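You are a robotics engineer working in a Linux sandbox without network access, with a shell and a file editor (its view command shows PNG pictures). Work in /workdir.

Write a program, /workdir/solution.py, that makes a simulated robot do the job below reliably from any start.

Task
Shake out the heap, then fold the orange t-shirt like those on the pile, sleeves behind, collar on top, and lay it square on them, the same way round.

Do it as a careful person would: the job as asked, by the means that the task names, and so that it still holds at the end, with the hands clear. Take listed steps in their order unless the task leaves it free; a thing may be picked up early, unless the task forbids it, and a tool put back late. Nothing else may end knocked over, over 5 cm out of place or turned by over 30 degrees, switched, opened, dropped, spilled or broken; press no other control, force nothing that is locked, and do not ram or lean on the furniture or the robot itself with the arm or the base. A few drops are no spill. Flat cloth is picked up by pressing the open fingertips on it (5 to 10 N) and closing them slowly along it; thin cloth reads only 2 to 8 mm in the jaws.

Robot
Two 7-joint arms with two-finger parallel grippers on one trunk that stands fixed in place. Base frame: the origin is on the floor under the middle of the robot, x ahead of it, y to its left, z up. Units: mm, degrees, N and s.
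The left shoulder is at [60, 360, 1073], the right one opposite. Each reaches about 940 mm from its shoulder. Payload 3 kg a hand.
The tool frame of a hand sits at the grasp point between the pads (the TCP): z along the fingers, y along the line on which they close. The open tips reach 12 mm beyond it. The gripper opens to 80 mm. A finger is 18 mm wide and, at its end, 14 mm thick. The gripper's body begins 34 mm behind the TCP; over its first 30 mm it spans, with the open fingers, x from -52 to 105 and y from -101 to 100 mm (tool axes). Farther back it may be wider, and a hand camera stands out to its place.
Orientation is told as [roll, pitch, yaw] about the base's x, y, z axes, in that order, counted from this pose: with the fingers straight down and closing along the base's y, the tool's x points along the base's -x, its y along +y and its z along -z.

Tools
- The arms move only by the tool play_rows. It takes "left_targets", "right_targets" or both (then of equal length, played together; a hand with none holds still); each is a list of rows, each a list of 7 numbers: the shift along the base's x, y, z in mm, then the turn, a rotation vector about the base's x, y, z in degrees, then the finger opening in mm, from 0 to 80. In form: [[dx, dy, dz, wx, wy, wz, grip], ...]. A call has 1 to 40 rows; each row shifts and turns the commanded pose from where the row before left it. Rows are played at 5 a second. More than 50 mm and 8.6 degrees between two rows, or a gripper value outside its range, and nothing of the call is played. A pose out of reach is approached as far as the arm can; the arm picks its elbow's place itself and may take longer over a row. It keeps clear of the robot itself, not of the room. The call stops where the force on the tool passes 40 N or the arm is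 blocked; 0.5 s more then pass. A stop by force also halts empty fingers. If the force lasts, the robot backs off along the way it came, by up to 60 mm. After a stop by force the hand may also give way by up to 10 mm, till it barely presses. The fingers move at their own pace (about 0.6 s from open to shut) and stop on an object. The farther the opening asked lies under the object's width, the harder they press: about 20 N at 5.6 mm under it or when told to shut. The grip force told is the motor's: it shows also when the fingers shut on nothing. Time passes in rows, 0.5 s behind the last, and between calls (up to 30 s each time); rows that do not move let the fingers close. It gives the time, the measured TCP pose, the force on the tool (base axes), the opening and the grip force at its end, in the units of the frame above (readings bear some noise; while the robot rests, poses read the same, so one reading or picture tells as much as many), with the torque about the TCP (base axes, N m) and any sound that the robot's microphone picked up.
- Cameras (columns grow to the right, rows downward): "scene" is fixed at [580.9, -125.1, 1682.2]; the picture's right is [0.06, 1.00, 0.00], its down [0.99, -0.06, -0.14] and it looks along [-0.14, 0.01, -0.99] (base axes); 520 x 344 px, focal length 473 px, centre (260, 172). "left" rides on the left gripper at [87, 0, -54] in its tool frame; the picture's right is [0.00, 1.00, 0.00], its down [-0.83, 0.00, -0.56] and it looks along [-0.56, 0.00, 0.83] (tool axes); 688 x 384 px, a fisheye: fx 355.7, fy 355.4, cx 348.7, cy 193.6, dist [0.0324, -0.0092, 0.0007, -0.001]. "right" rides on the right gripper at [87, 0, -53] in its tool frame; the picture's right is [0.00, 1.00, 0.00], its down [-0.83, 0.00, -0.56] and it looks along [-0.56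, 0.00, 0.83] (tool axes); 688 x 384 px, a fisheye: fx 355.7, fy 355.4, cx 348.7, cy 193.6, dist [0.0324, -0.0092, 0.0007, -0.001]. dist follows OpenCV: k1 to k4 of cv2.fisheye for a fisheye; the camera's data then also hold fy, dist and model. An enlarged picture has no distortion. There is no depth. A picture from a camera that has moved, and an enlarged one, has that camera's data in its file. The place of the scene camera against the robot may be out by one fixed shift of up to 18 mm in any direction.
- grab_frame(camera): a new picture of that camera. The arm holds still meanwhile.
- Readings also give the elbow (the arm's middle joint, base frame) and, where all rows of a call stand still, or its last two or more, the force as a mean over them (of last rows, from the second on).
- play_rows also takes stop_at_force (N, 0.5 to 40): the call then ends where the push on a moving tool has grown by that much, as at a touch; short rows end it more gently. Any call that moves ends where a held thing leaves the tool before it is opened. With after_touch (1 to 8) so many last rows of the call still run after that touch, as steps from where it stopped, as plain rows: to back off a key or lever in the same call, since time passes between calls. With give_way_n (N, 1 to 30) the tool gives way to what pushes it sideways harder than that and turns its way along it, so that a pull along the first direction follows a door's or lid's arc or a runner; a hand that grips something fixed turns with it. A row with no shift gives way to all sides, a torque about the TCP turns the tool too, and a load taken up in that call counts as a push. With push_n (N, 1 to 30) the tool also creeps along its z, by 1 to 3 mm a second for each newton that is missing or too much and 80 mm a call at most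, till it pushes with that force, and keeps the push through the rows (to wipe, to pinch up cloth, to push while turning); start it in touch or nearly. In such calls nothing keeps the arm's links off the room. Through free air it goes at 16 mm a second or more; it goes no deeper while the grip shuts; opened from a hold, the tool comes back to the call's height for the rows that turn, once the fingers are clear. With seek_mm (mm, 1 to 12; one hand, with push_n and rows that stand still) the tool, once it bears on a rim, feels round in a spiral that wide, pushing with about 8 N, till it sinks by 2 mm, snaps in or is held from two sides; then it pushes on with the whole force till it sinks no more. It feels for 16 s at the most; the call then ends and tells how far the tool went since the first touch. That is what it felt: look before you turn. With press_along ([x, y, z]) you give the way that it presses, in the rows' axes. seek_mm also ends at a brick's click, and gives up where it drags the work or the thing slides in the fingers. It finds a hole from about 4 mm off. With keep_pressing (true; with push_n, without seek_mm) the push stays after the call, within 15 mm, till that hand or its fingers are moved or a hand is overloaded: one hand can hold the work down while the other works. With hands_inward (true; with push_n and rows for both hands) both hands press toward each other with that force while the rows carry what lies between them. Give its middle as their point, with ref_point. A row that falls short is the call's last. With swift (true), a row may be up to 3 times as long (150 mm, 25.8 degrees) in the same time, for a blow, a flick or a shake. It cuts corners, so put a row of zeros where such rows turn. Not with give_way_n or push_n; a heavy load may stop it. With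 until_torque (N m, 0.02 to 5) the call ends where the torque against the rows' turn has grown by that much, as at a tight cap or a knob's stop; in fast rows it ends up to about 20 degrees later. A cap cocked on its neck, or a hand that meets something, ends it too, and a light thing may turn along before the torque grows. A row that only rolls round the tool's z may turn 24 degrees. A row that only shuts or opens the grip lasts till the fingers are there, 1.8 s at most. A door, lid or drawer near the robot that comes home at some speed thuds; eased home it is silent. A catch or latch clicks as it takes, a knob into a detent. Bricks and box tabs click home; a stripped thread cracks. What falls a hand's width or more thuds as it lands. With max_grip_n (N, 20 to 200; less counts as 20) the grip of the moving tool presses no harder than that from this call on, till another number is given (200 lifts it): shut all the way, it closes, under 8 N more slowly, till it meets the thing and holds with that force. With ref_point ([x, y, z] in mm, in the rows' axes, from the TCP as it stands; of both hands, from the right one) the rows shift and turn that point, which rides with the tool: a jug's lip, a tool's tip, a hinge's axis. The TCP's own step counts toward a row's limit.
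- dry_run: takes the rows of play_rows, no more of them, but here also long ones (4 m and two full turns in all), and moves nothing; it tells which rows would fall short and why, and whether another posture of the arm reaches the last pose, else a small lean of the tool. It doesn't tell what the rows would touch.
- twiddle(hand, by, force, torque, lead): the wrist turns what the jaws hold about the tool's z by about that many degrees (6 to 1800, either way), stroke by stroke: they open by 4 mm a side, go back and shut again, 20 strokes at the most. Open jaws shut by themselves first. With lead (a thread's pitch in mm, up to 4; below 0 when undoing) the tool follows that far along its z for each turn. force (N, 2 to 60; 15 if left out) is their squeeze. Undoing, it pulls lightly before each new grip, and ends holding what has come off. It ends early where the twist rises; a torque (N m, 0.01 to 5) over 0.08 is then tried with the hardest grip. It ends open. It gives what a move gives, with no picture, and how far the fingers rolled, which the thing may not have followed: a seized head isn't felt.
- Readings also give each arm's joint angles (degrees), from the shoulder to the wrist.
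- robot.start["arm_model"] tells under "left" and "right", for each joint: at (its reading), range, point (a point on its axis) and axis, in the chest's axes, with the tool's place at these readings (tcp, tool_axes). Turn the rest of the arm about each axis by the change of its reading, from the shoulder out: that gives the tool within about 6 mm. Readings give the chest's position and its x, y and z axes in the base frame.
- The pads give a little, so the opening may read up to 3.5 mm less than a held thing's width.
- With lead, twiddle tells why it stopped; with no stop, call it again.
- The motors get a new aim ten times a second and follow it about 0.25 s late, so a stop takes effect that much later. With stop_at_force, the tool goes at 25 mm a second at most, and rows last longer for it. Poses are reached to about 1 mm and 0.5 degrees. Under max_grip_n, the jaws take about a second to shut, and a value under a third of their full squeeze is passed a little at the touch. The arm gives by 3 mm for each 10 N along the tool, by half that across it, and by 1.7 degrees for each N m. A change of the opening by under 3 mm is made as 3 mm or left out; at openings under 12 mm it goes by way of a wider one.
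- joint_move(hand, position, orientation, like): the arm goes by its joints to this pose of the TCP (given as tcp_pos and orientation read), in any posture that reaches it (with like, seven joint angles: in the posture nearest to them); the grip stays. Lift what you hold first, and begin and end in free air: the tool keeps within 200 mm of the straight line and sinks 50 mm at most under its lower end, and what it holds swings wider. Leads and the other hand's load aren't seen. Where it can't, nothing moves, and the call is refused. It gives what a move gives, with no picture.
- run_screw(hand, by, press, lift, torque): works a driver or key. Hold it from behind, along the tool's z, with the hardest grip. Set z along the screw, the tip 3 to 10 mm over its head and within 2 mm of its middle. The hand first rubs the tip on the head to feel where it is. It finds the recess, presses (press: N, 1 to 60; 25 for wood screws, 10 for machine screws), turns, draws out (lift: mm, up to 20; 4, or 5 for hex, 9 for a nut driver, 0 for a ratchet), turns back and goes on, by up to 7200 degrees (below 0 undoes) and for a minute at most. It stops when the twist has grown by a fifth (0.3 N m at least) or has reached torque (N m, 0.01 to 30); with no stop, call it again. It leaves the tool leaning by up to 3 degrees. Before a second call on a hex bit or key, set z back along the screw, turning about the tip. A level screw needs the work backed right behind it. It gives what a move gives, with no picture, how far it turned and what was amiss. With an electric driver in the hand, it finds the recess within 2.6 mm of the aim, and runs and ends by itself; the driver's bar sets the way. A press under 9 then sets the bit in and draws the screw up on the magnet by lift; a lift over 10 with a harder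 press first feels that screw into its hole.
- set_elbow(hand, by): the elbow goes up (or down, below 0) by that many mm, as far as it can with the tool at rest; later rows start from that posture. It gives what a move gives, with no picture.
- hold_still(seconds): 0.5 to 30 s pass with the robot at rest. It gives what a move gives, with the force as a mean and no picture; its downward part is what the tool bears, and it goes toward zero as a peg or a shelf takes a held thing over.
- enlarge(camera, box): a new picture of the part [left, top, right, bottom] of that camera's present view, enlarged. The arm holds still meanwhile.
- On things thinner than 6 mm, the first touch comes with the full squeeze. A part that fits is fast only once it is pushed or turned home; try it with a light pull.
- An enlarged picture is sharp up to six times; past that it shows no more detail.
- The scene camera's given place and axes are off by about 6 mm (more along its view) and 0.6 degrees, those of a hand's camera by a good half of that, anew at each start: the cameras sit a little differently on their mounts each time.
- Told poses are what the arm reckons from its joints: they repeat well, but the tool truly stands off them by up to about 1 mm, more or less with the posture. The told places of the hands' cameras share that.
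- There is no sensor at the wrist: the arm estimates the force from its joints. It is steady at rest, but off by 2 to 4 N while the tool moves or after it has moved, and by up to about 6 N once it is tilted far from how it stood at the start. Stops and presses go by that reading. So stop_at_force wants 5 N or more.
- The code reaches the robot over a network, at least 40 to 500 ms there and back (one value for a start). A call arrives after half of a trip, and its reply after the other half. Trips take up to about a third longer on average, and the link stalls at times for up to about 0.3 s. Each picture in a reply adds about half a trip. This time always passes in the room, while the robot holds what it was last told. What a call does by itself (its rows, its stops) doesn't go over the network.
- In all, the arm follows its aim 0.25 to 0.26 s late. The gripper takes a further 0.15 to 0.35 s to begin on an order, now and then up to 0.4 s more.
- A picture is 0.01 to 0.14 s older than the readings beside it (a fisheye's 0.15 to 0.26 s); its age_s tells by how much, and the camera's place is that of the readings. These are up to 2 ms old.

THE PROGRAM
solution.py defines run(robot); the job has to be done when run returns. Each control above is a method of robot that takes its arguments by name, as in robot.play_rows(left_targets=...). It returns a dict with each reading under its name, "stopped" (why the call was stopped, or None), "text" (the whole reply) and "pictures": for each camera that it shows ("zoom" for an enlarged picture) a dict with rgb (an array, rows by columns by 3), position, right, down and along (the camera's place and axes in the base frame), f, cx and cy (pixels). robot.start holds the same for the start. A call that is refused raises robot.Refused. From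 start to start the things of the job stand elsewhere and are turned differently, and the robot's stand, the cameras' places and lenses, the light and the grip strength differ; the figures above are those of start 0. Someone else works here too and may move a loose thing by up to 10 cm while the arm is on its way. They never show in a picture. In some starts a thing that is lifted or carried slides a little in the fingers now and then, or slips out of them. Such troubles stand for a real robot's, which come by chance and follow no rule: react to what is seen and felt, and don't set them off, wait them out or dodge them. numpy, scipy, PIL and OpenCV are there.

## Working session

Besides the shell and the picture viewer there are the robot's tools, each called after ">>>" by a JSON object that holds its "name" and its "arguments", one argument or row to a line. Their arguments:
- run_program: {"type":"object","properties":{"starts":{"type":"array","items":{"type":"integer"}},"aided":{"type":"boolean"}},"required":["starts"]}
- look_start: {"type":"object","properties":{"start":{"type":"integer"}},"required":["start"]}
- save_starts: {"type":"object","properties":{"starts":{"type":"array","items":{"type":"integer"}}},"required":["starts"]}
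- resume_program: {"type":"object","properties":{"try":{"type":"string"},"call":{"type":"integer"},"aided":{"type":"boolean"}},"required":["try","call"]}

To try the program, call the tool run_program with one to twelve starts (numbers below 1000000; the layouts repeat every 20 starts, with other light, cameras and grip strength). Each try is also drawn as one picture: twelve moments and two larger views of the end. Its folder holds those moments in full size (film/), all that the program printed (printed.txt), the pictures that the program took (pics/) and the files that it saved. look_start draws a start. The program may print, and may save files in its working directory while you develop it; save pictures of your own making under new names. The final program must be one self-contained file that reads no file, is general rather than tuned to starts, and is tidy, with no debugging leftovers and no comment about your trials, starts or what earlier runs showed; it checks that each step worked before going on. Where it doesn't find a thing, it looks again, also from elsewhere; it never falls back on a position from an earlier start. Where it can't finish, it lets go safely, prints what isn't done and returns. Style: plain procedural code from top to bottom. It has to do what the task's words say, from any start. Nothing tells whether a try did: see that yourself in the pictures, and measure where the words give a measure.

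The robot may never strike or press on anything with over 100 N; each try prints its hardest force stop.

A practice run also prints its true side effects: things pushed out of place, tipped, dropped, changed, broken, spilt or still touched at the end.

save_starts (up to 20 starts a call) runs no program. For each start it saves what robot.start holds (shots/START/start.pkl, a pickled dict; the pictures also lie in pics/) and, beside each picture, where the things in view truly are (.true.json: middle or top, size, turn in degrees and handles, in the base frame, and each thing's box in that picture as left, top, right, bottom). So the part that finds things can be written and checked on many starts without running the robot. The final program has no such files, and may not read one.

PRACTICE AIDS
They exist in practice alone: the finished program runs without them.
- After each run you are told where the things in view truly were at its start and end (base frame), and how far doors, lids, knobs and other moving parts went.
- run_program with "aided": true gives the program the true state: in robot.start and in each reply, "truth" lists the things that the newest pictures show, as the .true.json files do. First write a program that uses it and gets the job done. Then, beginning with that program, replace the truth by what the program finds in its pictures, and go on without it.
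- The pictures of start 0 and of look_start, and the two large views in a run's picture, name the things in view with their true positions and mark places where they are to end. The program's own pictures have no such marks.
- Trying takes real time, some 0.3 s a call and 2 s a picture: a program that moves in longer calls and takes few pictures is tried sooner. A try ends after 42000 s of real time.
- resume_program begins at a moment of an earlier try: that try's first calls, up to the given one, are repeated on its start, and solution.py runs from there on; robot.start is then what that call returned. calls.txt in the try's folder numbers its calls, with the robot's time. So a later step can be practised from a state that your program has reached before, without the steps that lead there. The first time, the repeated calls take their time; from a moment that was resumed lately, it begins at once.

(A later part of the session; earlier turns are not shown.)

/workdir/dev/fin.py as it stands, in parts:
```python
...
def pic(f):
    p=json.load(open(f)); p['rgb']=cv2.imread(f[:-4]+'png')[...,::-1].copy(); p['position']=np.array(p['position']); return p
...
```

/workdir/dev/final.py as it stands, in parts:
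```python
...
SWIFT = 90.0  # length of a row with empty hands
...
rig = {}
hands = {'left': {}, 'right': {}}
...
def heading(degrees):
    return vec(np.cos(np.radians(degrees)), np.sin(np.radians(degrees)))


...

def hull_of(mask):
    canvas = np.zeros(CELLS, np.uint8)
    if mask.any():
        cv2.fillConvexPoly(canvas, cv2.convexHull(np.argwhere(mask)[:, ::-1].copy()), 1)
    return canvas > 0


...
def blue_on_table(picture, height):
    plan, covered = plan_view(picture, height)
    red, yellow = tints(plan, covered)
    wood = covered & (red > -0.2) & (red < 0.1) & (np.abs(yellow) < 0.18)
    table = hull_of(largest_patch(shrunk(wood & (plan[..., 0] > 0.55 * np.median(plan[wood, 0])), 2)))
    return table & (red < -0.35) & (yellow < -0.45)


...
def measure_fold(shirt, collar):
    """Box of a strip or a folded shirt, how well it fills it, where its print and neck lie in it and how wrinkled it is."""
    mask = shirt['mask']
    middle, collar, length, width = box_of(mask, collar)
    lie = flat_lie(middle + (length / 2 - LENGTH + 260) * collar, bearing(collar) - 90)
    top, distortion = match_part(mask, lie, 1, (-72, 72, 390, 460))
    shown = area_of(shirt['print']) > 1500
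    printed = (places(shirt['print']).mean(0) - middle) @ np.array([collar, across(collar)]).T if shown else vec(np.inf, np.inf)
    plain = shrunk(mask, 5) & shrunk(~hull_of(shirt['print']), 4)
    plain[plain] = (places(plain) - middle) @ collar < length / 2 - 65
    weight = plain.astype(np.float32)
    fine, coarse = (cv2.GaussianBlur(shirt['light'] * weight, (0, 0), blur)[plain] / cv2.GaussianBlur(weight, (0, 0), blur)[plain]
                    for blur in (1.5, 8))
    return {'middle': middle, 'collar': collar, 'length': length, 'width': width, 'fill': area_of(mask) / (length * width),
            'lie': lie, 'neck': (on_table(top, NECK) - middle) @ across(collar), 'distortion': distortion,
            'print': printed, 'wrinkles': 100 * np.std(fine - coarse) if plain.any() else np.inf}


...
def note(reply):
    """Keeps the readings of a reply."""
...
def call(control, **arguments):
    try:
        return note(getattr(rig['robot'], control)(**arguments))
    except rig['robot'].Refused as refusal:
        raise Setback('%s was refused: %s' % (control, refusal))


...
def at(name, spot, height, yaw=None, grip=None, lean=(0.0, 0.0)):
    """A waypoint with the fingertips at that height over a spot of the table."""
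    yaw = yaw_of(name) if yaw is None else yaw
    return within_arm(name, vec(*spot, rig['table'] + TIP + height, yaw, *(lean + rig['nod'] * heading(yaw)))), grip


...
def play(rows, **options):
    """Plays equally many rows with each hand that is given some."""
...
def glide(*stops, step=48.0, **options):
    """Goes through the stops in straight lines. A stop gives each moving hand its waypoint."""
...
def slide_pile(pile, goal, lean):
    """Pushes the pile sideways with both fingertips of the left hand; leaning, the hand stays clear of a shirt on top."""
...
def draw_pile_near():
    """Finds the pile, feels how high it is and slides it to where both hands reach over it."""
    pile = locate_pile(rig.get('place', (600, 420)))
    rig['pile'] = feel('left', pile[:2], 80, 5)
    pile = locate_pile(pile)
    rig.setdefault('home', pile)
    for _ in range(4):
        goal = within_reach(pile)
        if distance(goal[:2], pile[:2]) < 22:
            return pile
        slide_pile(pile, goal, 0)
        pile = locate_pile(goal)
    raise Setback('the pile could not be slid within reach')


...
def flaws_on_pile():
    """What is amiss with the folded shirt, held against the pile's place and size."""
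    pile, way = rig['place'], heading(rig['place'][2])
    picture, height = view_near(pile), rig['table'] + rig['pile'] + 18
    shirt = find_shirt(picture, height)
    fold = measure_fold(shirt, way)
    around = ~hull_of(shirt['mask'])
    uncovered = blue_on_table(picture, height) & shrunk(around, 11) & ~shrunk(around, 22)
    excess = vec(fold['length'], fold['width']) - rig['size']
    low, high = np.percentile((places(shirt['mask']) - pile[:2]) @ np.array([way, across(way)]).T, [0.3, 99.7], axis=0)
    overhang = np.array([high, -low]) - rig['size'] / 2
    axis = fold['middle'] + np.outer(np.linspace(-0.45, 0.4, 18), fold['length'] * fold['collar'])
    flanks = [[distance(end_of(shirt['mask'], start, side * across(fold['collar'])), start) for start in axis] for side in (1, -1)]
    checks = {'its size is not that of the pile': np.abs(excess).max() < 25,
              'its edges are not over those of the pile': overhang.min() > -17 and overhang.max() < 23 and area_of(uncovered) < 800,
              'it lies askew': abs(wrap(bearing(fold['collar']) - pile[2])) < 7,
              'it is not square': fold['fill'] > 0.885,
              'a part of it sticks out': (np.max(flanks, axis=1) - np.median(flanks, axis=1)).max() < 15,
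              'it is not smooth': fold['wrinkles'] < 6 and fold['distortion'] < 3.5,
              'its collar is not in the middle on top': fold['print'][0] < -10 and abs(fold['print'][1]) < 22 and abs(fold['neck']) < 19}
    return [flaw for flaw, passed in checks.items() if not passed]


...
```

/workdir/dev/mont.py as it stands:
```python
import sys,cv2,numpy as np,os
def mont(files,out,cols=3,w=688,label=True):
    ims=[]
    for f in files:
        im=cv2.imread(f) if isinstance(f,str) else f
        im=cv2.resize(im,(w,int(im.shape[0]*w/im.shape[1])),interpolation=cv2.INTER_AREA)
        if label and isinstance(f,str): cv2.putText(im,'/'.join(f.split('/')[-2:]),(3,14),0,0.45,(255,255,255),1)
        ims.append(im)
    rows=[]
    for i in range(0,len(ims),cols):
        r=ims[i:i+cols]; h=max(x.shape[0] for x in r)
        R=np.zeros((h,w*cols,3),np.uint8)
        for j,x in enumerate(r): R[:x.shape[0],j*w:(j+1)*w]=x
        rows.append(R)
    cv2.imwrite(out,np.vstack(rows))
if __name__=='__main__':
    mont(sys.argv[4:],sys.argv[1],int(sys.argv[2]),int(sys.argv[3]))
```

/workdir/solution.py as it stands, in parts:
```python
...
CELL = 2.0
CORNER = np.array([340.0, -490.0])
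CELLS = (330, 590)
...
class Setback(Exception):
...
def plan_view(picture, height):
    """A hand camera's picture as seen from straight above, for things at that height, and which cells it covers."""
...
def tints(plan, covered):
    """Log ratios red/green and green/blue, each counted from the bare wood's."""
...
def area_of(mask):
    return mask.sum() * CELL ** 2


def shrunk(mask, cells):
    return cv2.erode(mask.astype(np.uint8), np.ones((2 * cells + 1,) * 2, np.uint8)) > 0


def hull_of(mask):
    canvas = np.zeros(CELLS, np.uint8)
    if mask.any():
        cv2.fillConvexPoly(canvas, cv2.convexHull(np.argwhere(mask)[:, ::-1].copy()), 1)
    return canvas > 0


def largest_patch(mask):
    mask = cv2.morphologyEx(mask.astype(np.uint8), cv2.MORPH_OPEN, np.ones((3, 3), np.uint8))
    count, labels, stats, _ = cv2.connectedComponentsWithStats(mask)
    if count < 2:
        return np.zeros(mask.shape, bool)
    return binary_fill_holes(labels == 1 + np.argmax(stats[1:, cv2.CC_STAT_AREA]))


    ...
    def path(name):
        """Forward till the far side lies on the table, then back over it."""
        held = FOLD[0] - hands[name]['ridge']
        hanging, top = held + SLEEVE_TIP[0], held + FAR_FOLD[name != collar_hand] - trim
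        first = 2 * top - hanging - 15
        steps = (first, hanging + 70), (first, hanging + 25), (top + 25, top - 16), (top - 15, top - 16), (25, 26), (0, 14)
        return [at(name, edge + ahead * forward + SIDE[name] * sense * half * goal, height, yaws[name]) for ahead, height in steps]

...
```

>>> {"name": "resume_program", "arguments": {
  "try": "026_start144",
  "call": 9
}}

```text
start 144: the program ran to its end; ended at 150 s after 73 calls; force stops 14, the hardest at 61 N; side effects: none; picture: runs/029_start144/film.png
truly, at the start (base frame, mm): small t-shirt middle [615.0, -127.0, 775.0], its own corners (two of the hem, then the upper outer ends) [[622.0, -83.0, 741.0], [642.0, -133.0, 742.0], [624.0, -243.0, 741.0], [557.0, -87.0, 741.0]], the middle of its top edge [614.0, -156.0, 796.0], 18% lying open
truly, at the end (base frame, mm): small t-shirt middle [615.0, -127.0, 775.0], its own corners (two of the hem, then the upper outer ends) [[622.0, -83.0, 741.0], [642.0, -133.0, 742.0], [624.0, -243.0, 741.0], [557.0, -87.0, 741.0]], the middle of its top edge [614.0, -156.0, 796.0], 18% lying open; folded t-shirt middle [624.0, 480.0, 771.0], turned -109.0 degrees; folded t-shirt middle [630.0, 471.0, 750.0], turned -111.0 degrees; purple towel middle [908.0, 523.0, 758.0], its own corners [[886.0, 590.0, 743.0], [816.0, 443.0, 743.0], [1026.0, 425.0, 743.0], [906.0, 577.0, 788.0]], 32% lying open
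1 (right hand): the force on the tool passed its limit at 40 N (the readin
520 3.5 s [521.6, -326.7, 752.5, 92.1, 0.1, 0.0] F [1.3, 0.1, 6.1] J [3, 27, 0, 142, -1, 12, -87] 
445 3.4 s [445.2, -325.9, 752.4, 92.0, 0.0, 0.0] F [-0.6, 0.0, 6.4] J [4, 21, 0, 155, -3, 4, -85] 
445 1.9 s [445.8, -329.3, 753.2, 91.9, 0.0, 0.0] F [0.3, 3.0, -0.7] J [3, 21, 1, 155, -3, 4, -85] stopped in row 5 (right hand): the force on the tool passed its limit at 40 N (the reading
520 2.7 s [520.0, -328.4, 752.4, 92.0, 0.0, 0.0] F [-0.9, 0.7, -1.8] J [1, 26, 2, 142, -4, 12, -85] stopped in row 11 (right hand): the force on the tool passed its limit at 40 N (the readin
445 3.6 s [444.8, -327.4, 752.4, 91.9, 0.1, 0.0] F [0.8, 0.7, 7.6] J [2, 21, 1, 155, -6, 4, -83] 
445 2.7 s [445.1, -325.8, 752.4, 92.1, 0.0, 0.0] F [-0.8, 0.4, -0.2] J [2, 21, 1, 155, -7, 4, -82] stopped in row 10 (right hand): the force on the tool passed its limit at 40 N (the readin
520 3.4 s [519.9, -325.4, 752.5, 92.3, 0.1, 0.0] F [-1.9, 0.5, 5.0] J [0, 27, 3, 142, -7, 12, -83] 
445 1.9 s [446.3, -329.1, 752.6, 91.9, 0.0, 0.0] F [-0.3, 0.7, -1.6] J [1, 21, 2, 155, -9, 4, -80] stopped in row 5 (right hand): the force on the tool passed its limit at 40 N (the reading
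445 2.7 s [445.0, -328.3, 752.5, 91.9, 0.0, 0.0] F [-0.3, 0.7, -0.9] J [1, 21, 2, 155, -10, 4, -80] stopped in row 10 (right hand): the force on the tool passed its limit at 43 N (the readin
520 3.4 s [520.6, -327.7, 752.3, 91.9, 0.0, 0.0] F [-2.5, 0.8, 6.0] J [-2, 27, 4, 142, -10, 12, -81] 
445 1.9 s [445.2, -326.6, 752.2, 91.9, -0.1, -0.0] F [0.2, 0.1, -2.2] J [0, 21, 2, 155, -12, 4, -78] stopped in row 6 (right hand): the force on the tool passed its limit at 40 N (the reading
445 2.9 s [444.4, -326.2, 753.0, 91.9, -0.2, -0.0] F [-1.0, 0.9, -2.1] J [-1, 21, 3, 155, -13, 4, -77] stopped in row 11 (right hand): the force on the tool passed its limit at 61 N (the readin
520 3.6 s [520.8, -328.9, 752.5, 92.0, 0.0, 0.0] F [-1.4, -0.1, 5.6] J [-4, 27, 6, 142, -12, 12, -79] 
445 5.2 s [445.1, -328.6, 752.8, 92.2, 0.0, 0.0] F [-0.6, 1.1, 6.3] J [-2, 22, 3, 155, -16, 4, -76] 
445 1.9 s [444.9, -327.7, 753.5, 91.7, 0.1, 0.0] F [-1.1, 0.6, -1.6] J [-2, 21, 3, 155, -16, 4, -75] stopped in row 5 (right hand): the force on the tool passed its limit at 40 N (the reading
520 1.6 s [519.4, -325.7, 752.5, 92.3, 0.0, -0.1] F [-0.3, 0.7, -2.4] J [-5, 27, 7, 142, -15, 12, -77] stopped in row 4 (right hand): the force on the tool passed its limit at 40 N (the reading
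```

```bash
cd /workdir; cat > dev/r7.py <<'E'


def run(robot):
    rig.update(robot=robot, clock=0.0, nod=0.0, table=738.0, pile=43.0)
    note(robot.start)
    for hand in hands.values():
        hand.update(grip=80.0)
    n = 'right'
    glide({n: at(n, (450, -330), 150, 92)}, step=SWIFT)
    O = [float(o) for o in np.r_[np.linspace(58, 0, 11), 0, 0]]
    out = {}
    for k in range(40):
        v = 'ABCDE'[k % 5]
        glide({n: at(n, (445, -330 + k % 3), 40, 92, 58.0)}, {n: at(n, (445, -330 + k % 3), 15, 92, 58.0)})
        t = rig['clock']
        if v == 'A':
            r = call('play_rows', right_targets=[[0, 0, 0, 0, 0, 0, o] for o in O], push_n=7)
        elif v == 'B':
            r = call('play_rows', right_targets=[[0, 0, 0, 0, 0, 0, 58.0]] * 4, push_n=7)
            if not r['stopped']:
                r = call('play_rows', right_targets=[[0, float((-1) ** j), 0, 0, 0, 0, o] for j, o in enumerate(O)])
        elif v == 'C':
            r = call('play_rows', right_targets=[[0, 0, 0, 0, 0, 0.3 * (-1) ** j, o] for j, o in enumerate(O)], push_n=7)
        elif v == 'D':
            r = call('play_rows', right_targets=[[0, 0.15 * (-1) ** j, 0, 0, 0, 0, o] for j, o in enumerate(O)], push_n=7)
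        else:
            r = call('play_rows', right_targets=[[0, 0, 0, 0, 0, 0, 58.0]] * 4, push_n=7)
            if not r['stopped']:
                r = call('play_rows', right_targets=[[0, 0, 0, 0, 0, 0, o] for o in O])
        hands[n]['grip'] = 0.0
        s = r['stopped'] or ''
        out.setdefault(v, []).append('%.1fs z%.1f F%.0f %s' % (rig['clock'] - t, hands[n]['pose'][2], r[n + '_wrist_force'][2], s and ('STOP r%s %sN' % (s.split()[3], s.split('limit at ')[-1][:3]))))
        play({n: [[0, 0, 8, 0, 0, 0, 0], [0, 0, 10, 0, 0, 0, 0]]})
    for v in out:
        print(v, ' | '.join(out[v]))
E
cat dev/final.py dev/r7.py > solution.py
```

```text
(no output)
```

>>> {"name": "resume_program", "arguments": {
  "try": "026_start144",
  "call": 9
}}

```text
start 144: the program ran to its end; ended at 261 s after 137 calls; force stops 14, the hardest at 80 N; side effects: none; picture: runs/030_start144/film.png
truly, at the start (base frame, mm): small t-shirt middle [615.0, -127.0, 775.0], its own corners (two of the hem, then the upper outer ends) [[622.0, -83.0, 741.0], [642.0, -133.0, 742.0], [624.0, -243.0, 741.0], [557.0, -87.0, 741.0]], the middle of its top edge [614.0, -156.0, 796.0], 18% lying open
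truly, at the end (base frame, mm): small t-shirt middle [615.0, -127.0, 775.0], its own corners (two of the hem, then the upper outer ends) [[622.0, -83.0, 741.0], [642.0, -133.0, 742.0], [624.0, -243.0, 741.0], [557.0, -87.0, 741.0]], the middle of its top edge [614.0, -156.0, 796.0], 18% lying open; folded t-shirt middle [624.0, 480.0, 771.0], turned -109.0 degrees; folded t-shirt middle [630.0, 471.0, 750.0], turned -111.0 degrees; purple towel middle [908.0, 523.0, 758.0], its own corners [[886.0, 590.0, 743.0], [816.0, 443.0, 743.0], [1026.0, 425.0, 743.0], [906.0, 577.0, 788.0]], 32% lying open
A 3.8s z752.5 F6  | 1.8s z752.7 F-2 STOP r4 40 N | 3.0s z752.5 F-2 STOP r10 45 N | 1.6s z752.5 F-0 STOP r4 43 N | 3.6s z752.6 F8  | 3.4s z752.6 F6  | 3.4s z752.5 F7  | 2.1s z752.5 F-2 STOP r7 40 N
B 4.9s z753.2 F-1  | 4.9s z753.3 F-0  | 5.1s z754.2 F-1  | 5.0s z754.8 F-3  | 4.7s z753.6 F-2  | 5.4s z753.8 F-1  | 4.8s z752.7 F-2  | 5.7s z753.2 F-2 
C 3.1s z752.6 F6  | 2.8s z752.8 F-1 STOP r12 58 N | 3.2s z752.5 F8  | 2.1s z752.6 F-0 STOP r8 40 N | 2.8s z752.5 F-2 STOP r11 40 N | 3.2s z752.5 F5  | 3.2s z752.6 F8  | 2.1s z752.5 F-2 STOP r8 40 N
D 3.6s z752.5 F7  | 3.6s z752.6 F6  | 1.9s z752.6 F-2 STOP r3 40 N | 3.1s z752.6 F1 STOP r12 40 N | 1.7s z752.6 F-1 STOP r4 40 N | 3.1s z752.7 F-1 STOP r11 44 N | 2.9s z752.5 F-1 STOP r11 80 N | 1.8s z752.5 F0 STOP r4 45 N
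E 5.0s z753.1 F-1  | 4.7s z754.2 F-2  | 6.5s z754.0 F-3  | 4.8s z754.9 F-1  | 5.0s z752.8 F-2  | 4.7s z752.9 F-1  | 4.9s z753.1 F-1  | 5.3s z752.6 F-2
```

```bash
cd /workdir; cat > dev/r7.py <<'E'


def run(robot):
    rig.update(robot=robot, clock=0.0, nod=0.0, table=738.0, pile=43.0)
    note(robot.start)
    for hand in hands.values():
        hand.update(grip=80.0)
    n = 'right'
    glide({n: at(n, (450, -330), 150, 92)}, step=SWIFT)
    O = [float(o) for o in np.r_[np.linspace(58, 0, 11), 0, 0]]
    W = [[0, float((-1) ** j), 0, 0, 0, 0, o] for j, o in enumerate(O)]
    out = {}
    for k in range(40):
        v = 'FGHIJ'[k % 5]
        glide({n: at(n, (445, -330 + k % 3), 40, 92, 58.0)}, {n: at(n, (445, -330 + k % 3), 12, 92, 58.0)})
        t = rig['clock']
        pre = ''
        if v in 'FGJ':
            r = call('play_rows', right_targets=[[0, 0, -1.5, 0, 0, 0, 58.0]] * 12, stop_at_force=5)
            pre = '(%.1f %.0f)' % (hands[n]['pose'][2], r[n + '_wrist_force'][2])
            r = call('play_rows', right_targets=W, **({'push_n': 7} if v == 'F' else {'push_n': 5} if v == 'J' else {}))
        elif v == 'H':
            dz = (750.5 - hands[n]['pose'][2]) / 8
            r = call('play_rows', right_targets=[[0, 0, float(dz), 0, 0, 0, 58.0]] * 8)
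            pre = '(%.1f %.0f)' % (hands[n]['pose'][2], r[n + '_wrist_force'][2])
            r = call('play_rows', right_targets=W)
        else:
            r = call('play_rows', right_targets=[[0, 0, 0, 0, 0, 0, 58.0]] * 12, push_n=7)
            pre = '(%.1f %.0f)' % (hands[n]['pose'][2], r[n + '_wrist_force'][2])
            if not r['stopped']:
                r = call('play_rows', right_targets=W)
        hands[n]['grip'] = 0.0
        s = r['stopped'] or ''
        out.setdefault(v, []).append('%s %.1fs F%.0f %s' % (pre, rig['clock'] - t, r[n + '_wrist_force'][2], s and ('STOP r%s %sN' % (s.split()[3], s.split('limit at ')[-1][:3]))))
        play({n: [[0, 0, 8, 0, 0, 0, 0], [0, 0, 10, 0, 0, 0, 0]]})
    for v in out:
        print(v, '|'.join(out[v]))
E
cat dev/final.py dev/r7.py > solution.py
```

```text
(no output)
```

>>> {"name": "resume_program", "arguments": {
  "try": "026_start144",
  "call": 9
}}

```text
start 144: the program ran to its end; ended at 326 s after 160 calls; force stops 27, the hardest at 69 N; side effects: none; picture: runs/031_start144/film.png
truly, at the start (base frame, mm): small t-shirt middle [615.0, -127.0, 775.0], its own corners (two of the hem, then the upper outer ends) [[622.0, -83.0, 741.0], [642.0, -133.0, 742.0], [624.0, -243.0, 741.0], [557.0, -87.0, 741.0]], the middle of its top edge [614.0, -156.0, 796.0], 18% lying open
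truly, at the end (base frame, mm): small t-shirt middle [615.0, -127.0, 775.0], its own corners (two of the hem, then the upper outer ends) [[622.0, -83.0, 741.0], [642.0, -133.0, 742.0], [624.0, -243.0, 741.0], [557.0, -87.0, 741.0]], the middle of its top edge [614.0, -156.0, 796.0], 18% lying open; folded t-shirt middle [624.0, 480.0, 771.0], turned -109.0 degrees; folded t-shirt middle [630.0, 471.0, 750.0], turned -111.0 degrees; purple towel middle [908.0, 523.0, 758.0], its own corners [[886.0, 590.0, 743.0], [816.0, 443.0, 743.0], [1026.0, 425.0, 743.0], [906.0, 577.0, 788.0]], 32% lying open
F (752.6 -2) 5.9s F8 |(752.6 -0) 4.3s F-1 STOP r6 56 N|(752.5 -2) 4.2s F-2 STOP r5 40 N|(752.6 -2) 4.2s F-0 STOP r7 42 N|(752.4 -1) 3.9s F2 STOP r3 43 N|(752.5 -1) 5.9s F7 |(752.6 -0) 3.5s F-0 STOP r2 46 N|(752.7 -2) 4.1s F-2 STOP r5 40 N
G (752.5 0) 5.8s F-2 |(752.5 -1) 7.7s F-2 |(752.4 0) 6.4s F-3 |(752.4 -2) 6.1s F-2 |(752.5 -2) 5.9s F-2 |(752.4 -1) 6.5s F-1 |(752.5 -0) 6.3s F-2 |(752.5 -2) 5.7s F-1 
H (752.5 9) 6.2s F4 |(752.4 4) 6.0s F-2 STOP r9 45 N|(752.4 2) 5.4s F-1 STOP r10 62 N|(752.5 3) 6.2s F6 |(752.3 4) 4.5s F-3 STOP r7 48 N|(752.4 5) 6.3s F-2 STOP r11 45 N|(752.4 8) 3.9s F-2 STOP r5 49 N|(752.5 3) 4.2s F-3 STOP r6 40 N
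I (752.5 5) 5.1s F-1 STOP r6 40 N|(752.7 6) 6.8s F7 STOP r12 40 N|(752.5 6) 5.2s F-0 STOP r6 40 N|(752.7 -2) 1.5s F-2 STOP r5 40 N|(752.5 7) 4.3s F-1 STOP r2 40 N|(752.5 9) 5.5s F-1 STOP r7 40 N|(752.5 7) 4.7s F-2 STOP r4 40 N|(752.5 7) 6.8s F9 
J (752.4 -2) 5.7s F5 |(752.5 -1) 4.0s F-1 STOP r4 40 N|(752.7 -0) 4.1s F-2 STOP r4 40 N|(752.5 -0) 5.6s F-1 STOP r11 44 N|(752.6 -3) 3.5s F-2 STOP r2 40 N|(752.5 -0) 5.1s F-3 STOP r11 69 N|(752.5 -1) 4.0s F-2 STOP r4 40 N|(752.5 -3) 5.8s F6
```

```bash
cd /workdir; cat > dev/r7.py <<'E'


def run(robot):
    rig.update(robot=robot, clock=0.0, nod=0.0, table=738.0, pile=43.0)
    note(robot.start)
    for hand in hands.values():
        hand.update(grip=80.0)
    n = 'right'
    O = [float(o) for o in np.r_[np.linspace(58, 0, 11), 0, 0]]
    V = [(445, 0, 0, 0), (445, 45, 0, 0), (445, 92, 15, 0), (445, 0, -14, 0), (560, 92, 0, 0), (640, 92, 0, 0), (760, 92, 0, 0), (445, 92, 0, -90)]
    for x, yaw, nod, elbow in V:
        rig['nod'] = nod
        glide({n: at(n, (x, -330), 100, yaw)}, step=SWIFT)
        if elbow:
            glide({n: at(n, (x, -330), 40, yaw)})
            call('set_elbow', hand=n, by=elbow)
        out = []
        for k in range(8):
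            glide({n: at(n, (x, -330 + k % 3), 30, yaw, 58.0)}, {n: at(n, (x, -330 + k % 3), 15, yaw, 58.0)})
            r = call('play_rows', right_targets=[[*map(float, heading(yaw) * (-1) ** j), 0, 0, 0, 0, o] for j, o in enumerate(O)], push_n=7)
            hands[n]['grip'] = 0.0
            s = r['stopped'] or ''
            out.append(s and ('STOP r%s %sN' % (s.split()[3], s.split('limit at ')[-1][:3])) or 'F%.0f' % r[n + '_wrist_force'][2])
            play({n: [[0, 0, 8, 0, 0, 0, 0], [0, 0, 10, 0, 0, 0, 0]]})
        print(x, yaw, nod, elbow, np.round(r[n + '_joint angles']).astype(int).tolist(), '|'.join(out))
E
cat dev/final.py dev/r7.py > solution.py
```

```text
(no output)
```

>>> {"name": "resume_program", "arguments": {
  "try": "026_start144",
  "call": 9
}}

```text
start 144: the program ran to its end; ended at 383 s after 202 calls; force stops 26, the hardest at 60 N; side effects: none; picture: runs/032_start144/film.png
truly, at the start (base frame, mm): small t-shirt middle [615.0, -127.0, 775.0], its own corners (two of the hem, then the upper outer ends) [[622.0, -83.0, 741.0], [642.0, -133.0, 742.0], [624.0, -243.0, 741.0], [557.0, -87.0, 741.0]], the middle of its top edge [614.0, -156.0, 796.0], 18% lying open
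truly, at the end (base frame, mm): small t-shirt middle [615.0, -127.0, 775.0], its own corners (two of the hem, then the upper outer ends) [[622.0, -83.0, 741.0], [642.0, -133.0, 742.0], [624.0, -243.0, 741.0], [557.0, -87.0, 741.0]], the middle of its top edge [614.0, -156.0, 796.0], 18% lying open; folded t-shirt middle [624.0, 480.0, 771.0], turned -109.0 degrees; folded t-shirt middle [630.0, 471.0, 750.0], turned -111.0 degrees; purple towel middle [908.0, 523.0, 758.0], its own corners [[886.0, 590.0, 743.0], [816.0, 443.0, 743.0], [1026.0, 425.0, 743.0], [906.0, 577.0, 788.0]], 32% lying open
445 0 0 0 [5, 21, 0, 155, 1, 4, 4] STOP r9 40 N|STOP r8 57 N|STOP r6 53 N|STOP r11 40 N|STOP r8 56 N|STOP r10 40 N|STOP r4 40 N|F8
445 45 0 0 [-1, 21, 2, 155, -13, 4, -31] STOP r5 40 N|STOP r7 40 N|STOP r10 40 N|F6|F6|STOP r11 40 N|STOP r4 40 N|STOP r7 43 N
445 92 15 0 [-38, 26, 34, 155, 2, 5, -101] STOP r5 40 N|F8|STOP r3 40 N|F8|F4|STOP r5 40 N|STOP r7 50 N|F9
445 0 -14 0 [-9, 22, 11, 147, -9, 25, 10] F10|F6|F8|F9|F7|F11|F8|F6
560 92 0 0 [-18, 32, 17, 133, -29, 19, -68] F5|F6|F4|F8|F7|STOP r11 40 N|F7|F7
640 92 0 0 [-17, 40, 19, 117, -26, 28, -71] F7|F6|STOP r6 40 N|STOP r11 47 N|F7|F7|F7|F6
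760 92 0 0 [-13, 55, 18, 86, -22, 43, -77] F7|F5|F6|F8|F6|STOP r12 40 N|F7|F7
445 92 0 -90 [-66, 43, 55, 147, -83, 34, -31] F6|F6|STOP r8 40 N|STOP r6 40 N|STOP r6 40 N|STOP r8 46 N|STOP r10 60 N|F8
```

```bash
cd /workdir; cp dev/final_026.py solution.py; cat > dev/p5.py <<'E'
import sys; sys.path.insert(0,'/workdir/dev')
from fin import *
from scipy.stats import theilslopes
from multiprocessing import Pool
def one(f):
    p=pic(f)
    if not 1100<p['position'][2]<1270 or f.split('/')[-1].startswith('000'): return None
    plan,cov=plan_view(p,776); red,yel=tints(plan,cov)
    blue=(red<-0.35)&(yel<-0.45)
    def bright(hi):
        wood=cov&(red>-0.2)&(red<0.1)&(yel>-0.18)&(yel<hi)
        return wood&(plan[...,0]>0.55*np.median(plan[wood,0]))
    old=hull_of(largest_patch(shrunk(bright(0.18),2)))
    top=largest_patch(shrunk(bright(0.5),2)); wide=hull_of(top)
    allp=hull_of(shrunk(bright(0.5),5))
    cols=np.flatnonzero(top.any(0)); sl,ic=theilslopes(top.argmax(0)[cols],cols,method='joint')[:2]
    i,j=np.indices(CELLS); line=i>=ic+sl*j
    X=CORNER[0]+i*CELL
    ref=largest_patch(blue&(X>418))&blue
    mat=blue&(X<400)
    return f.split('/')[-3]+'/'+f.split('/')[-1][:3],area_of(ref),[(area_of(ref&~t),area_of(mat&t)) for t in (old,wide,allp,line)],CORNER[0]+CELL*(ic+sl*295),np.degrees(sl)
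fs=sorted(f for b in ('019','021','024','026') for f in glob.glob('/workdir/runs/%s_start*/pics/*_left.json'%b))
with Pool(4) as P: R=[r for r in P.map(one,fs) if r]
print(len(R))
for k,nm in enumerate(('old','wide','allp','line')):
    cutoff=[(r[0],int(r[2][k][0])) for r in R if r[1]>20000 and r[2][k][0]>150]; mat=[(r[0],int(r[2][k][1])) for r in R if r[2][k][1]>300]
    print(nm,'pile cut',len(cutoff),cutoff[:12],'\n   mat in',len(mat),mat[:12])
print('edge x',np.percentile([r[3] for r in R],[0,2,50,98,100]).round(),'slope',np.percentile([r[4] for r in R],[0,2,50,98,100]).round(1))
E
time python3 dev/p5.py
```

```text
315
old pile cut 12 [('026_start132/106', 2856), ('026_start132/113', 1416), ('026_start132/121', 9964), ('026_start132/125', 30964), ('026_start132/128', 8168), ('026_start132/131', 23780), ('026_start132/134', 9132), ('026_start132/142', 8080), ('026_start132/145', 30772), ('026_start132/149', 8236), ('026_start132/152', 21100), ('026_start132/155', 9284)] 
   mat in 0 []
wide pile cut 4 [('026_start132/125', 30964), ('026_start132/131', 19956), ('026_start132/145', 30772), ('026_start132/152', 19936)] 
   mat in 0 []
allp pile cut 5 [('026_start132/128', 388), ('026_start132/134', 372), ('026_start132/142', 184), ('026_start132/149', 392), ('026_start132/155', 540)] 
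   mat in 0 []
line pile cut 2 [('026_start132/134', 180), ('026_start132/155', 172)] 
   mat in 0 []
edge x [408. 412. 418. 612. 622.] slope [-28.6 -26.5   0.    0.4   0.5]
real	0m11.543s
user	0m20.954s
sys	0m0.938s
```

```bash
cd /workdir; python3 - <<'E'
p='dev/final.py'; s=open(p).read()
def rep(a,b):
    global s
    assert s.count(a)==1,a
    s=s.replace(a,b)
rep('''def hull_of(mask):''','''def grown(mask, cells):
    return ~shrunk(~mask, cells)


def hull_of(mask):''')
rep('''    wood = covered & (red > -0.2) & (red < 0.1) & (np.abs(yellow) < 0.18)
    table = hull_of(largest_patch(shrunk(wood & (plan[..., 0] > 0.55 * np.median(plan[wood, 0])), 2)))
''','''    wood = covered & (red > -0.2) & (red < 0.1) & (yellow > -0.18) & (yellow < 0.5)  # it looks yellower in the shade
    table = grown(hull_of(shrunk(wood & (plan[..., 0] > 0.55 * np.median(plan[wood, 0])), 5)), 3)
''')
rep("shrunk(mask, 5) & shrunk(~hull_of(shirt['print']), 4)","shrunk(mask, 5) & ~grown(hull_of(shirt['print']), 4)")
rep('''    around = ~hull_of(shirt['mask'])
    uncovered = blue_on_table(picture, height) & shrunk(around, 11) & ~shrunk(around, 22)
''','''    covered = hull_of(shirt['mask'])
    uncovered = blue_on_table(picture, height) & grown(covered, 22) & ~grown(covered, 11)
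''')
rep('''        slide_pile(pile, goal, 0)
''','''        slide_pile(pile, goal, 0)
        rig['place'] = goal
''')
open(p,'w').write(s)
E
```

```text
(no output)
```

>>> {"name": "save_starts", "arguments": {
  "starts": [5000,5001,5002,5003,5004,5005,5006,5007,5008,5009,5010,5011,5012,5013,5014,5015,5016,5017,5018,5019]
}}

```text
shots/5000: start.pkl, pics/000_scene.true.json, pics/000_right.true.json, pics/000_left.true.json
shots/5001: start.pkl, pics/000_scene.true.json, pics/000_right.true.json, pics/000_left.true.json
shots/5002: start.pkl, pics/000_scene.true.json, pics/000_right.true.json, pics/000_left.true.json
shots/5003: start.pkl, pics/000_scene.true.json, pics/000_right.true.json, pics/000_left.true.json
shots/5004: start.pkl, pics/000_scene.true.json, pics/000_right.true.json, pics/000_left.true.json
shots/5005: start.pkl, pics/000_scene.true.json, pics/000_right.true.json, pics/000_left.true.json
shots/5006: start.pkl, pics/000_scene.true.json, pics/000_right.true.json, pics/000_left.true.json
shots/5007: start.pkl, pics/000_scene.true.json, pics/000_right.true.json, pics/000_left.true.json
shots/5008: start.pkl, pics/000_scene.true.json, pics/000_right.true.json, pics/000_left.true.json
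shots/5009: start.pkl, pics/000_scene.true.json, pics/000_right.true.json, pics/000_left.true.json
shots/5010: start.pkl, pics/000_scene.true.json, pics/000_right.true.json, pics/000_left.true.json
shots/5011: start.pkl, pics/000_scene.true.json, pics/000_right.true.json, pics/000_left.true.json
shots/5012: start.pkl, pics/000_scene.true.json, pics/000_right.true.json, pics/000_left.true.json
shots/5013: start.pkl, pics/000_scene.true.json, pics/000_right.true.json, pics/000_left.true.json
shots/5014: start.pkl, pics/000_scene.true.json, pics/000_right.true.json, pics/000_left.true.json
shots/5015: start.pkl, pics/000_scene.true.json, pics/000_right.true.json, pics/000_left.true.json
shots/5016: start.pkl, pics/000_scene.true.json, pics/000_right.true.json, pics/000_left.true.json
shots/5017: start.pkl, pics/000_scene.true.json, pics/000_right.true.json, pics/000_left.true.json
shots/5018: start.pkl, pics/000_scene.true.json, pics/000_right.true.json, pics/000_left.true.json
shots/5019: start.pkl, pics/000_scene.true.json, pics/000_right.true.json, pics/000_left.true.json
```

```bash
cd /workdir; ls shots/5000 shots/5000/pics; cat shots/5000/pics/000_left.true.json | head -c 1500
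```

```text
shots/5000:
pics
start.pkl

shots/5000/pics:
000_left.json
000_left.png
000_left.true.json
000_right.json
000_right.png
000_right.true.json
000_scene.json
000_scene.png
000_scene.true.json
{"time_s": 0.0, "things": [{"name": "small t-shirt", "centre": [612.0, -149.0, 772.0], "corners": [[713.0, -201.0, 744.0], [564.0, -32.0, 748.0], [514.0, -105.0, 742.0], [683.0, -249.0, 744.0]], "top_z": 851.0, "own_corners": [[691.0, -145.0, 741.0], [619.0, -154.0, 741.0], [563.0, -51.0, 741.0], [667.0, -226.0, 741.0]], "lies_open": 0.2, "neck": [528.0, -127.0, 745.0], "box": [32, 24, 199, 197]}, {"name": "folded t-shirt", "centre": [594.0, 463.0, 771.0], "size": [189.0, 229.0, 21.0], "yaw": -66.0, "tilt": 0, "foot_top_z": [761.0, 782.0], "box": [539, -13, 688, 199]}, {"name": "folded t-shirt", "centre": [606.0, 460.0, 750.0], "size": [189.0, 229.0, 21.0], "yaw": -69.0, "tilt": 0, "foot_top_z": [738.0, 762.0], "box": [534, 9, 631, 194]}]}
```

```bash
cd /workdir; cat > dev/true_026.txt <<'E'
135 607 491 -98 616 473 -98
136 586 391 -95 595 380 -95
137 589 421 -62 605 414 -62
138 617 386 -76 631 386 -77
139 609 378 -92 620 367 -92
140 578 452 -63 594 445 -63
141 583 458 -117 589 450 -117
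144 610 481 -107 619 466 -107
145 613 471 -107 621 457 -106
146 615 374 -63 628 366 -63
151 555 378 -91 568 370 -91
E
python3 dev/fin2.py 026
```

```text
135 227x189 (seen 213x176) off [ 9 -5] turn +0 |  +5  -8 L -3 R +2 |  -6  +3 L+13 R-15 | fill 0.903 sticks [ 9  5  5 12] wr 3.3 ds 1.7 neck +5
136 225x195 (seen 214x177) off [9 0] turn +2 |  +8 -11 L+10 R -6 |  -1  -1 L+20 R-16 | fill 0.916 sticks [ 8  4  4 12] wr 3.3 ds 1.8 neck +9
137 231x170 (seen 213x177) off [ 4 -6] turn -2 |  -1  +1 L-13 R -6 | -11 +12 L +1 R-19 | fill 0.914 sticks [13  4  4  6] wr 1.9 ds 1.6 neck +11
138 217x195 (seen 217x181) off [ 0 -1] turn +3 | -12  +1 L+12 R -4 | -25 +15 L+16 R -7 | fill 0.909 sticks [12  2 10  7] wr 2.4 ds 1.5 neck -9
139 225x184 (seen 213x176) off [  5 -11] turn +3 |  -1  -2 L-15 R+11 | -12 +10 L -5 R -0 | fill 0.944 sticks [9 6 6 4] wr 2.6 ds 1.7 neck +1
140 225x194 (seen 217x180) off [10 -5] turn +2 |  +7 -13 L +5 R -2 |  -4  -2 L+19 R-15 | fill 0.924 sticks [12  3  7  4] wr 2.2 ds 1.2 neck -1
141 233x184 (seen 217x178) off [  8 -16] turn +2 |  +4  -1 L-21 R+16 |  -5  +8 L-17 R+12 | fill 0.940 sticks [10  1  5  3] wr 2.3 ds 1.3 neck +12
144 220x202 (seen 217x179) off [-3  0] turn +1 | -13  +2 L+14 R -2 | -26 +15 L+25 R-14 | fill 0.887 sticks [10  7  9 13] wr 4.3 ds 1.6 neck -4
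145 228x184 (seen 218x181) off [  5 -12] turn +2 |  +2  -4 L-14 R +7 | -10  +7 L -3 R -3 | fill 0.914 sticks [10  5  4 13] wr 3.0 ds 1.1 neck +10
146 217x185 (seen 214x178) off [  8 -17] turn -1 |  +0 -14 L-18 R+15 |  -8  -6 L -5 R +2 | fill 0.926 sticks [11  2  2  9] wr 3.3 ds 1.0 neck +4
151 225x191 (seen 213x177) off [ 1 -1] turn +1 |  -7  +3 L +5 R -4 | -21 +17 L+13 R-11 | fill 0.915 sticks [ 9  2 10  4] wr 3.6 ds 1.6 neck -5
```

View /tmp/m.png

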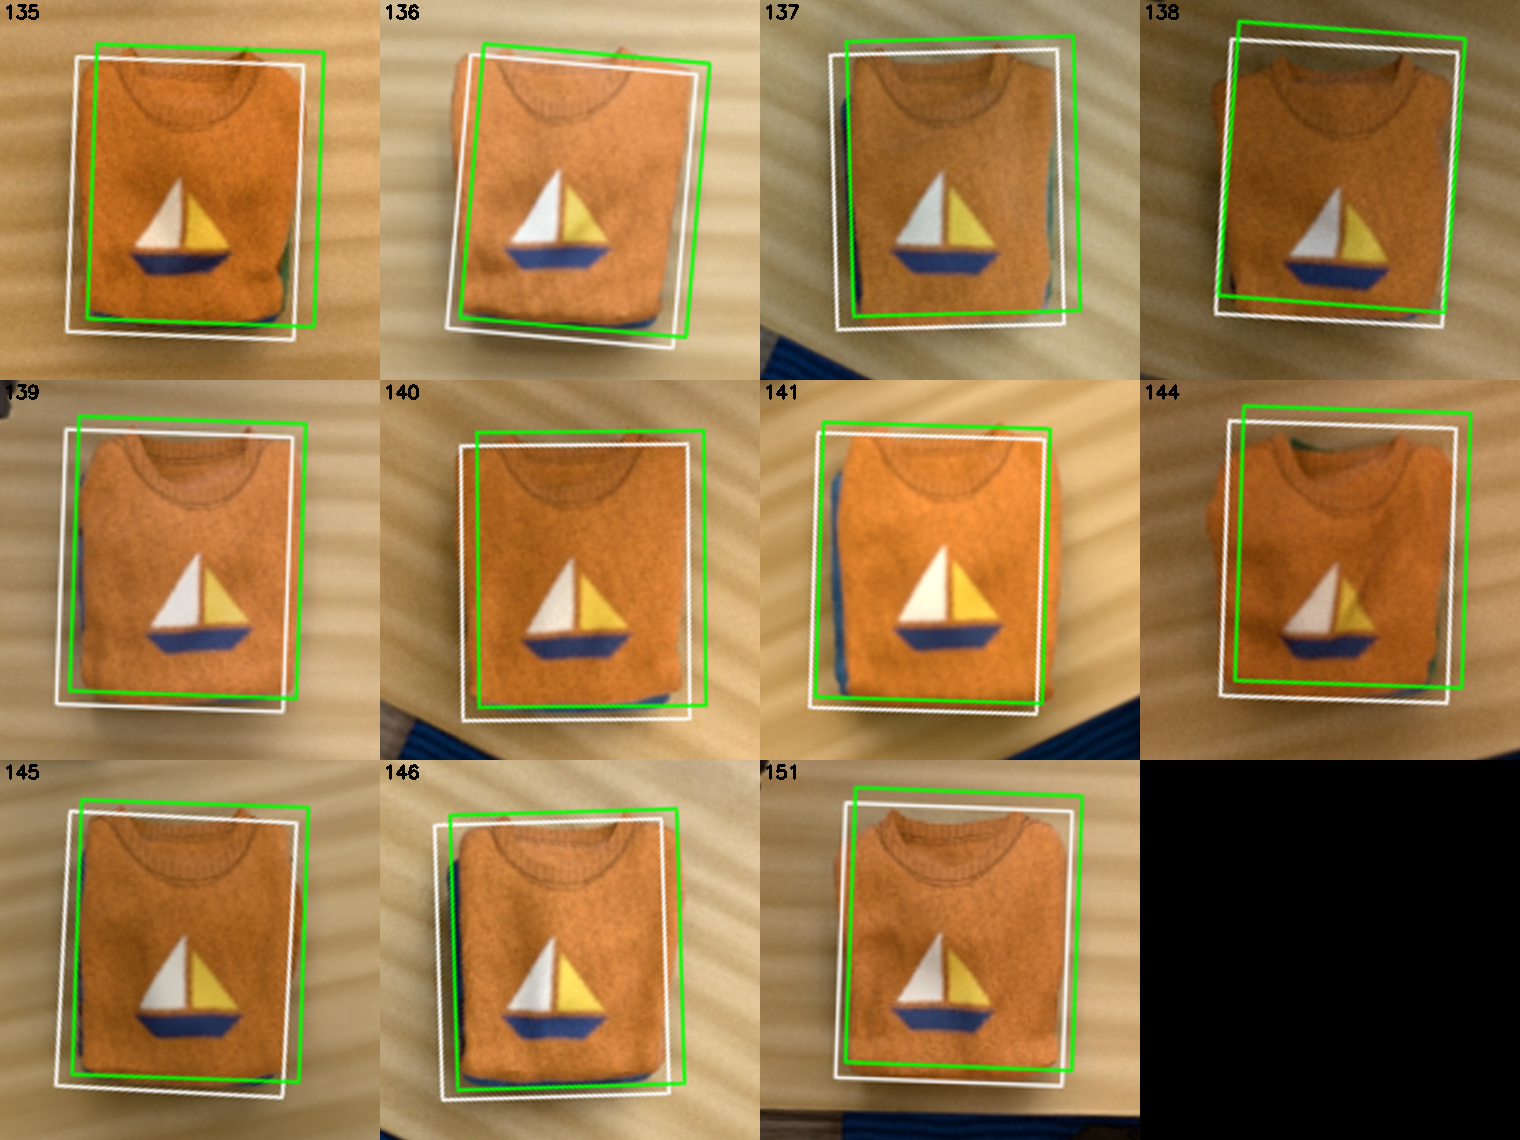

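>>> {"name": "save_starts", "arguments": {
  "starts": [5020,5021,5022,5023,5024,5025,5026,5027,5028,5029,5030,5031,5032,5033,5034,5035,5036,5037,5038,5039]
}}

```text
shots/5020: start.pkl, pics/000_scene.true.json, pics/000_right.true.json, pics/000_left.true.json
shots/5021: start.pkl, pics/000_scene.true.json, pics/000_right.true.json, pics/000_left.true.json
shots/5022: start.pkl, pics/000_scene.true.json, pics/000_right.true.json, pics/000_left.true.json
shots/5023: start.pkl, pics/000_scene.true.json, pics/000_right.true.json, pics/000_left.true.json
shots/5024: start.pkl, pics/000_scene.true.json, pics/000_right.true.json, pics/000_left.true.json
shots/5025: start.pkl, pics/000_scene.true.json, pics/000_right.true.json, pics/000_left.true.json
shots/5026: start.pkl, pics/000_scene.true.json, pics/000_right.true.json, pics/000_left.true.json
shots/5027: start.pkl, pics/000_scene.true.json, pics/000_right.true.json, pics/000_left.true.json
shots/5028: start.pkl, pics/000_scene.true.json, pics/000_right.true.json, pics/000_left.true.json
shots/5029: start.pkl, pics/000_scene.true.json, pics/000_right.true.json, pics/000_left.true.json
shots/5030: start.pkl, pics/000_scene.true.json, pics/000_right.true.json, pics/000_left.true.json
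shots/5031: start.pkl, pics/000_scene.true.json, pics/000_right.true.json, pics/000_left.true.json
shots/5032: start.pkl, pics/000_scene.true.json, pics/000_right.true.json, pics/000_left.true.json
shots/5033: start.pkl, pics/000_scene.true.json, pics/000_right.true.json, pics/000_left.true.json
shots/5034: start.pkl, pics/000_scene.true.json, pics/000_right.true.json, pics/000_left.true.json
shots/5035: start.pkl, pics/000_scene.true.json, pics/000_right.true.json, pics/000_left.true.json
shots/5036: start.pkl, pics/000_scene.true.json, pics/000_right.true.json, pics/000_left.true.json
shots/5037: start.pkl, pics/000_scene.true.json, pics/000_right.true.json, pics/000_left.true.json
shots/5038: start.pkl, pics/000_scene.true.json, pics/000_right.true.json, pics/000_left.true.json
shots/5039: start.pkl, pics/000_scene.true.json, pics/000_right.true.json, pics/000_left.true.json
```

>>> {"name": "save_starts", "arguments": {
  "starts": [5040,5041,5042,5043,5044,5045,5046,5047,5048,5049,5050,5051,5052,5053,5054,5055,5056,5057,5058,5059]
}}

```text
shots/5040: start.pkl, pics/000_scene.true.json, pics/000_right.true.json, pics/000_left.true.json
shots/5041: start.pkl, pics/000_scene.true.json, pics/000_right.true.json, pics/000_left.true.json
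shots/5042: start.pkl, pics/000_scene.true.json, pics/000_right.true.json, pics/000_left.true.json
shots/5043: start.pkl, pics/000_scene.true.json, pics/000_right.true.json, pics/000_left.true.json
shots/5044: start.pkl, pics/000_scene.true.json, pics/000_right.true.json, pics/000_left.true.json
shots/5045: start.pkl, pics/000_scene.true.json, pics/000_right.true.json, pics/000_left.true.json
shots/5046: start.pkl, pics/000_scene.true.json, pics/000_right.true.json, pics/000_left.true.json
shots/5047: start.pkl, pics/000_scene.true.json, pics/000_right.true.json, pics/000_left.true.json
shots/5048: start.pkl, pics/000_scene.true.json, pics/000_right.true.json, pics/000_left.true.json
shots/5049: start.pkl, pics/000_scene.true.json, pics/000_right.true.json, pics/000_left.true.json
shots/5050: start.pkl, pics/000_scene.true.json, pics/000_right.true.json, pics/000_left.true.json
shots/5051: start.pkl, pics/000_scene.true.json, pics/000_right.true.json, pics/000_left.true.json
shots/5052: start.pkl, pics/000_scene.true.json, pics/000_right.true.json, pics/000_left.true.json
shots/5053: start.pkl, pics/000_scene.true.json, pics/000_right.true.json, pics/000_left.true.json
shots/5054: start.pkl, pics/000_scene.true.json, pics/000_right.true.json, pics/000_left.true.json
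shots/5055: start.pkl, pics/000_scene.true.json, pics/000_right.true.json, pics/000_left.true.json
shots/5056: start.pkl, pics/000_scene.true.json, pics/000_right.true.json, pics/000_left.true.json
shots/5057: start.pkl, pics/000_scene.true.json, pics/000_right.true.json, pics/000_left.true.json
shots/5058: start.pkl, pics/000_scene.true.json, pics/000_right.true.json, pics/000_left.true.json
shots/5059: start.pkl, pics/000_scene.true.json, pics/000_right.true.json, pics/000_left.true.json
```

>>> {"name": "save_starts", "arguments": {
  "starts": [5060,5061,5062,5063,5064,5065,5066,5067,5068,5069,5070,5071,5072,5073,5074,5075,5076,5077,5078,5079]
}}

```text
shots/5060: start.pkl, pics/000_scene.true.json, pics/000_right.true.json, pics/000_left.true.json
shots/5061: start.pkl, pics/000_scene.true.json, pics/000_right.true.json, pics/000_left.true.json
shots/5062: start.pkl, pics/000_scene.true.json, pics/000_right.true.json, pics/000_left.true.json
shots/5063: start.pkl, pics/000_scene.true.json, pics/000_right.true.json, pics/000_left.true.json
shots/5064: start.pkl, pics/000_scene.true.json, pics/000_right.true.json, pics/000_left.true.json
shots/5065: start.pkl, pics/000_scene.true.json, pics/000_right.true.json, pics/000_left.true.json
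shots/5066: start.pkl, pics/000_scene.true.json, pics/000_right.true.json, pics/000_left.true.json
shots/5067: start.pkl, pics/000_scene.true.json, pics/000_right.true.json, pics/000_left.true.json
shots/5068: start.pkl, pics/000_scene.true.json, pics/000_right.true.json, pics/000_left.true.json
shots/5069: start.pkl, pics/000_scene.true.json, pics/000_right.true.json, pics/000_left.true.json
shots/5070: start.pkl, pics/000_scene.true.json, pics/000_right.true.json, pics/000_left.true.json
shots/5071: start.pkl, pics/000_scene.true.json, pics/000_right.true.json, pics/000_left.true.json
shots/5072: start.pkl, pics/000_scene.true.json, pics/000_right.true.json, pics/000_left.true.json
shots/5073: start.pkl, pics/000_scene.true.json, pics/000_right.true.json, pics/000_left.true.json
shots/5074: start.pkl, pics/000_scene.true.json, pics/000_right.true.json, pics/000_left.true.json
shots/5075: start.pkl, pics/000_scene.true.json, pics/000_right.true.json, pics/000_left.true.json
shots/5076: start.pkl, pics/000_scene.true.json, pics/000_right.true.json, pics/000_left.true.json
shots/5077: start.pkl, pics/000_scene.true.json, pics/000_right.true.json, pics/000_left.true.json
shots/5078: start.pkl, pics/000_scene.true.json, pics/000_right.true.json, pics/000_left.true.json
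shots/5079: start.pkl, pics/000_scene.true.json, pics/000_right.true.json, pics/000_left.true.json
```

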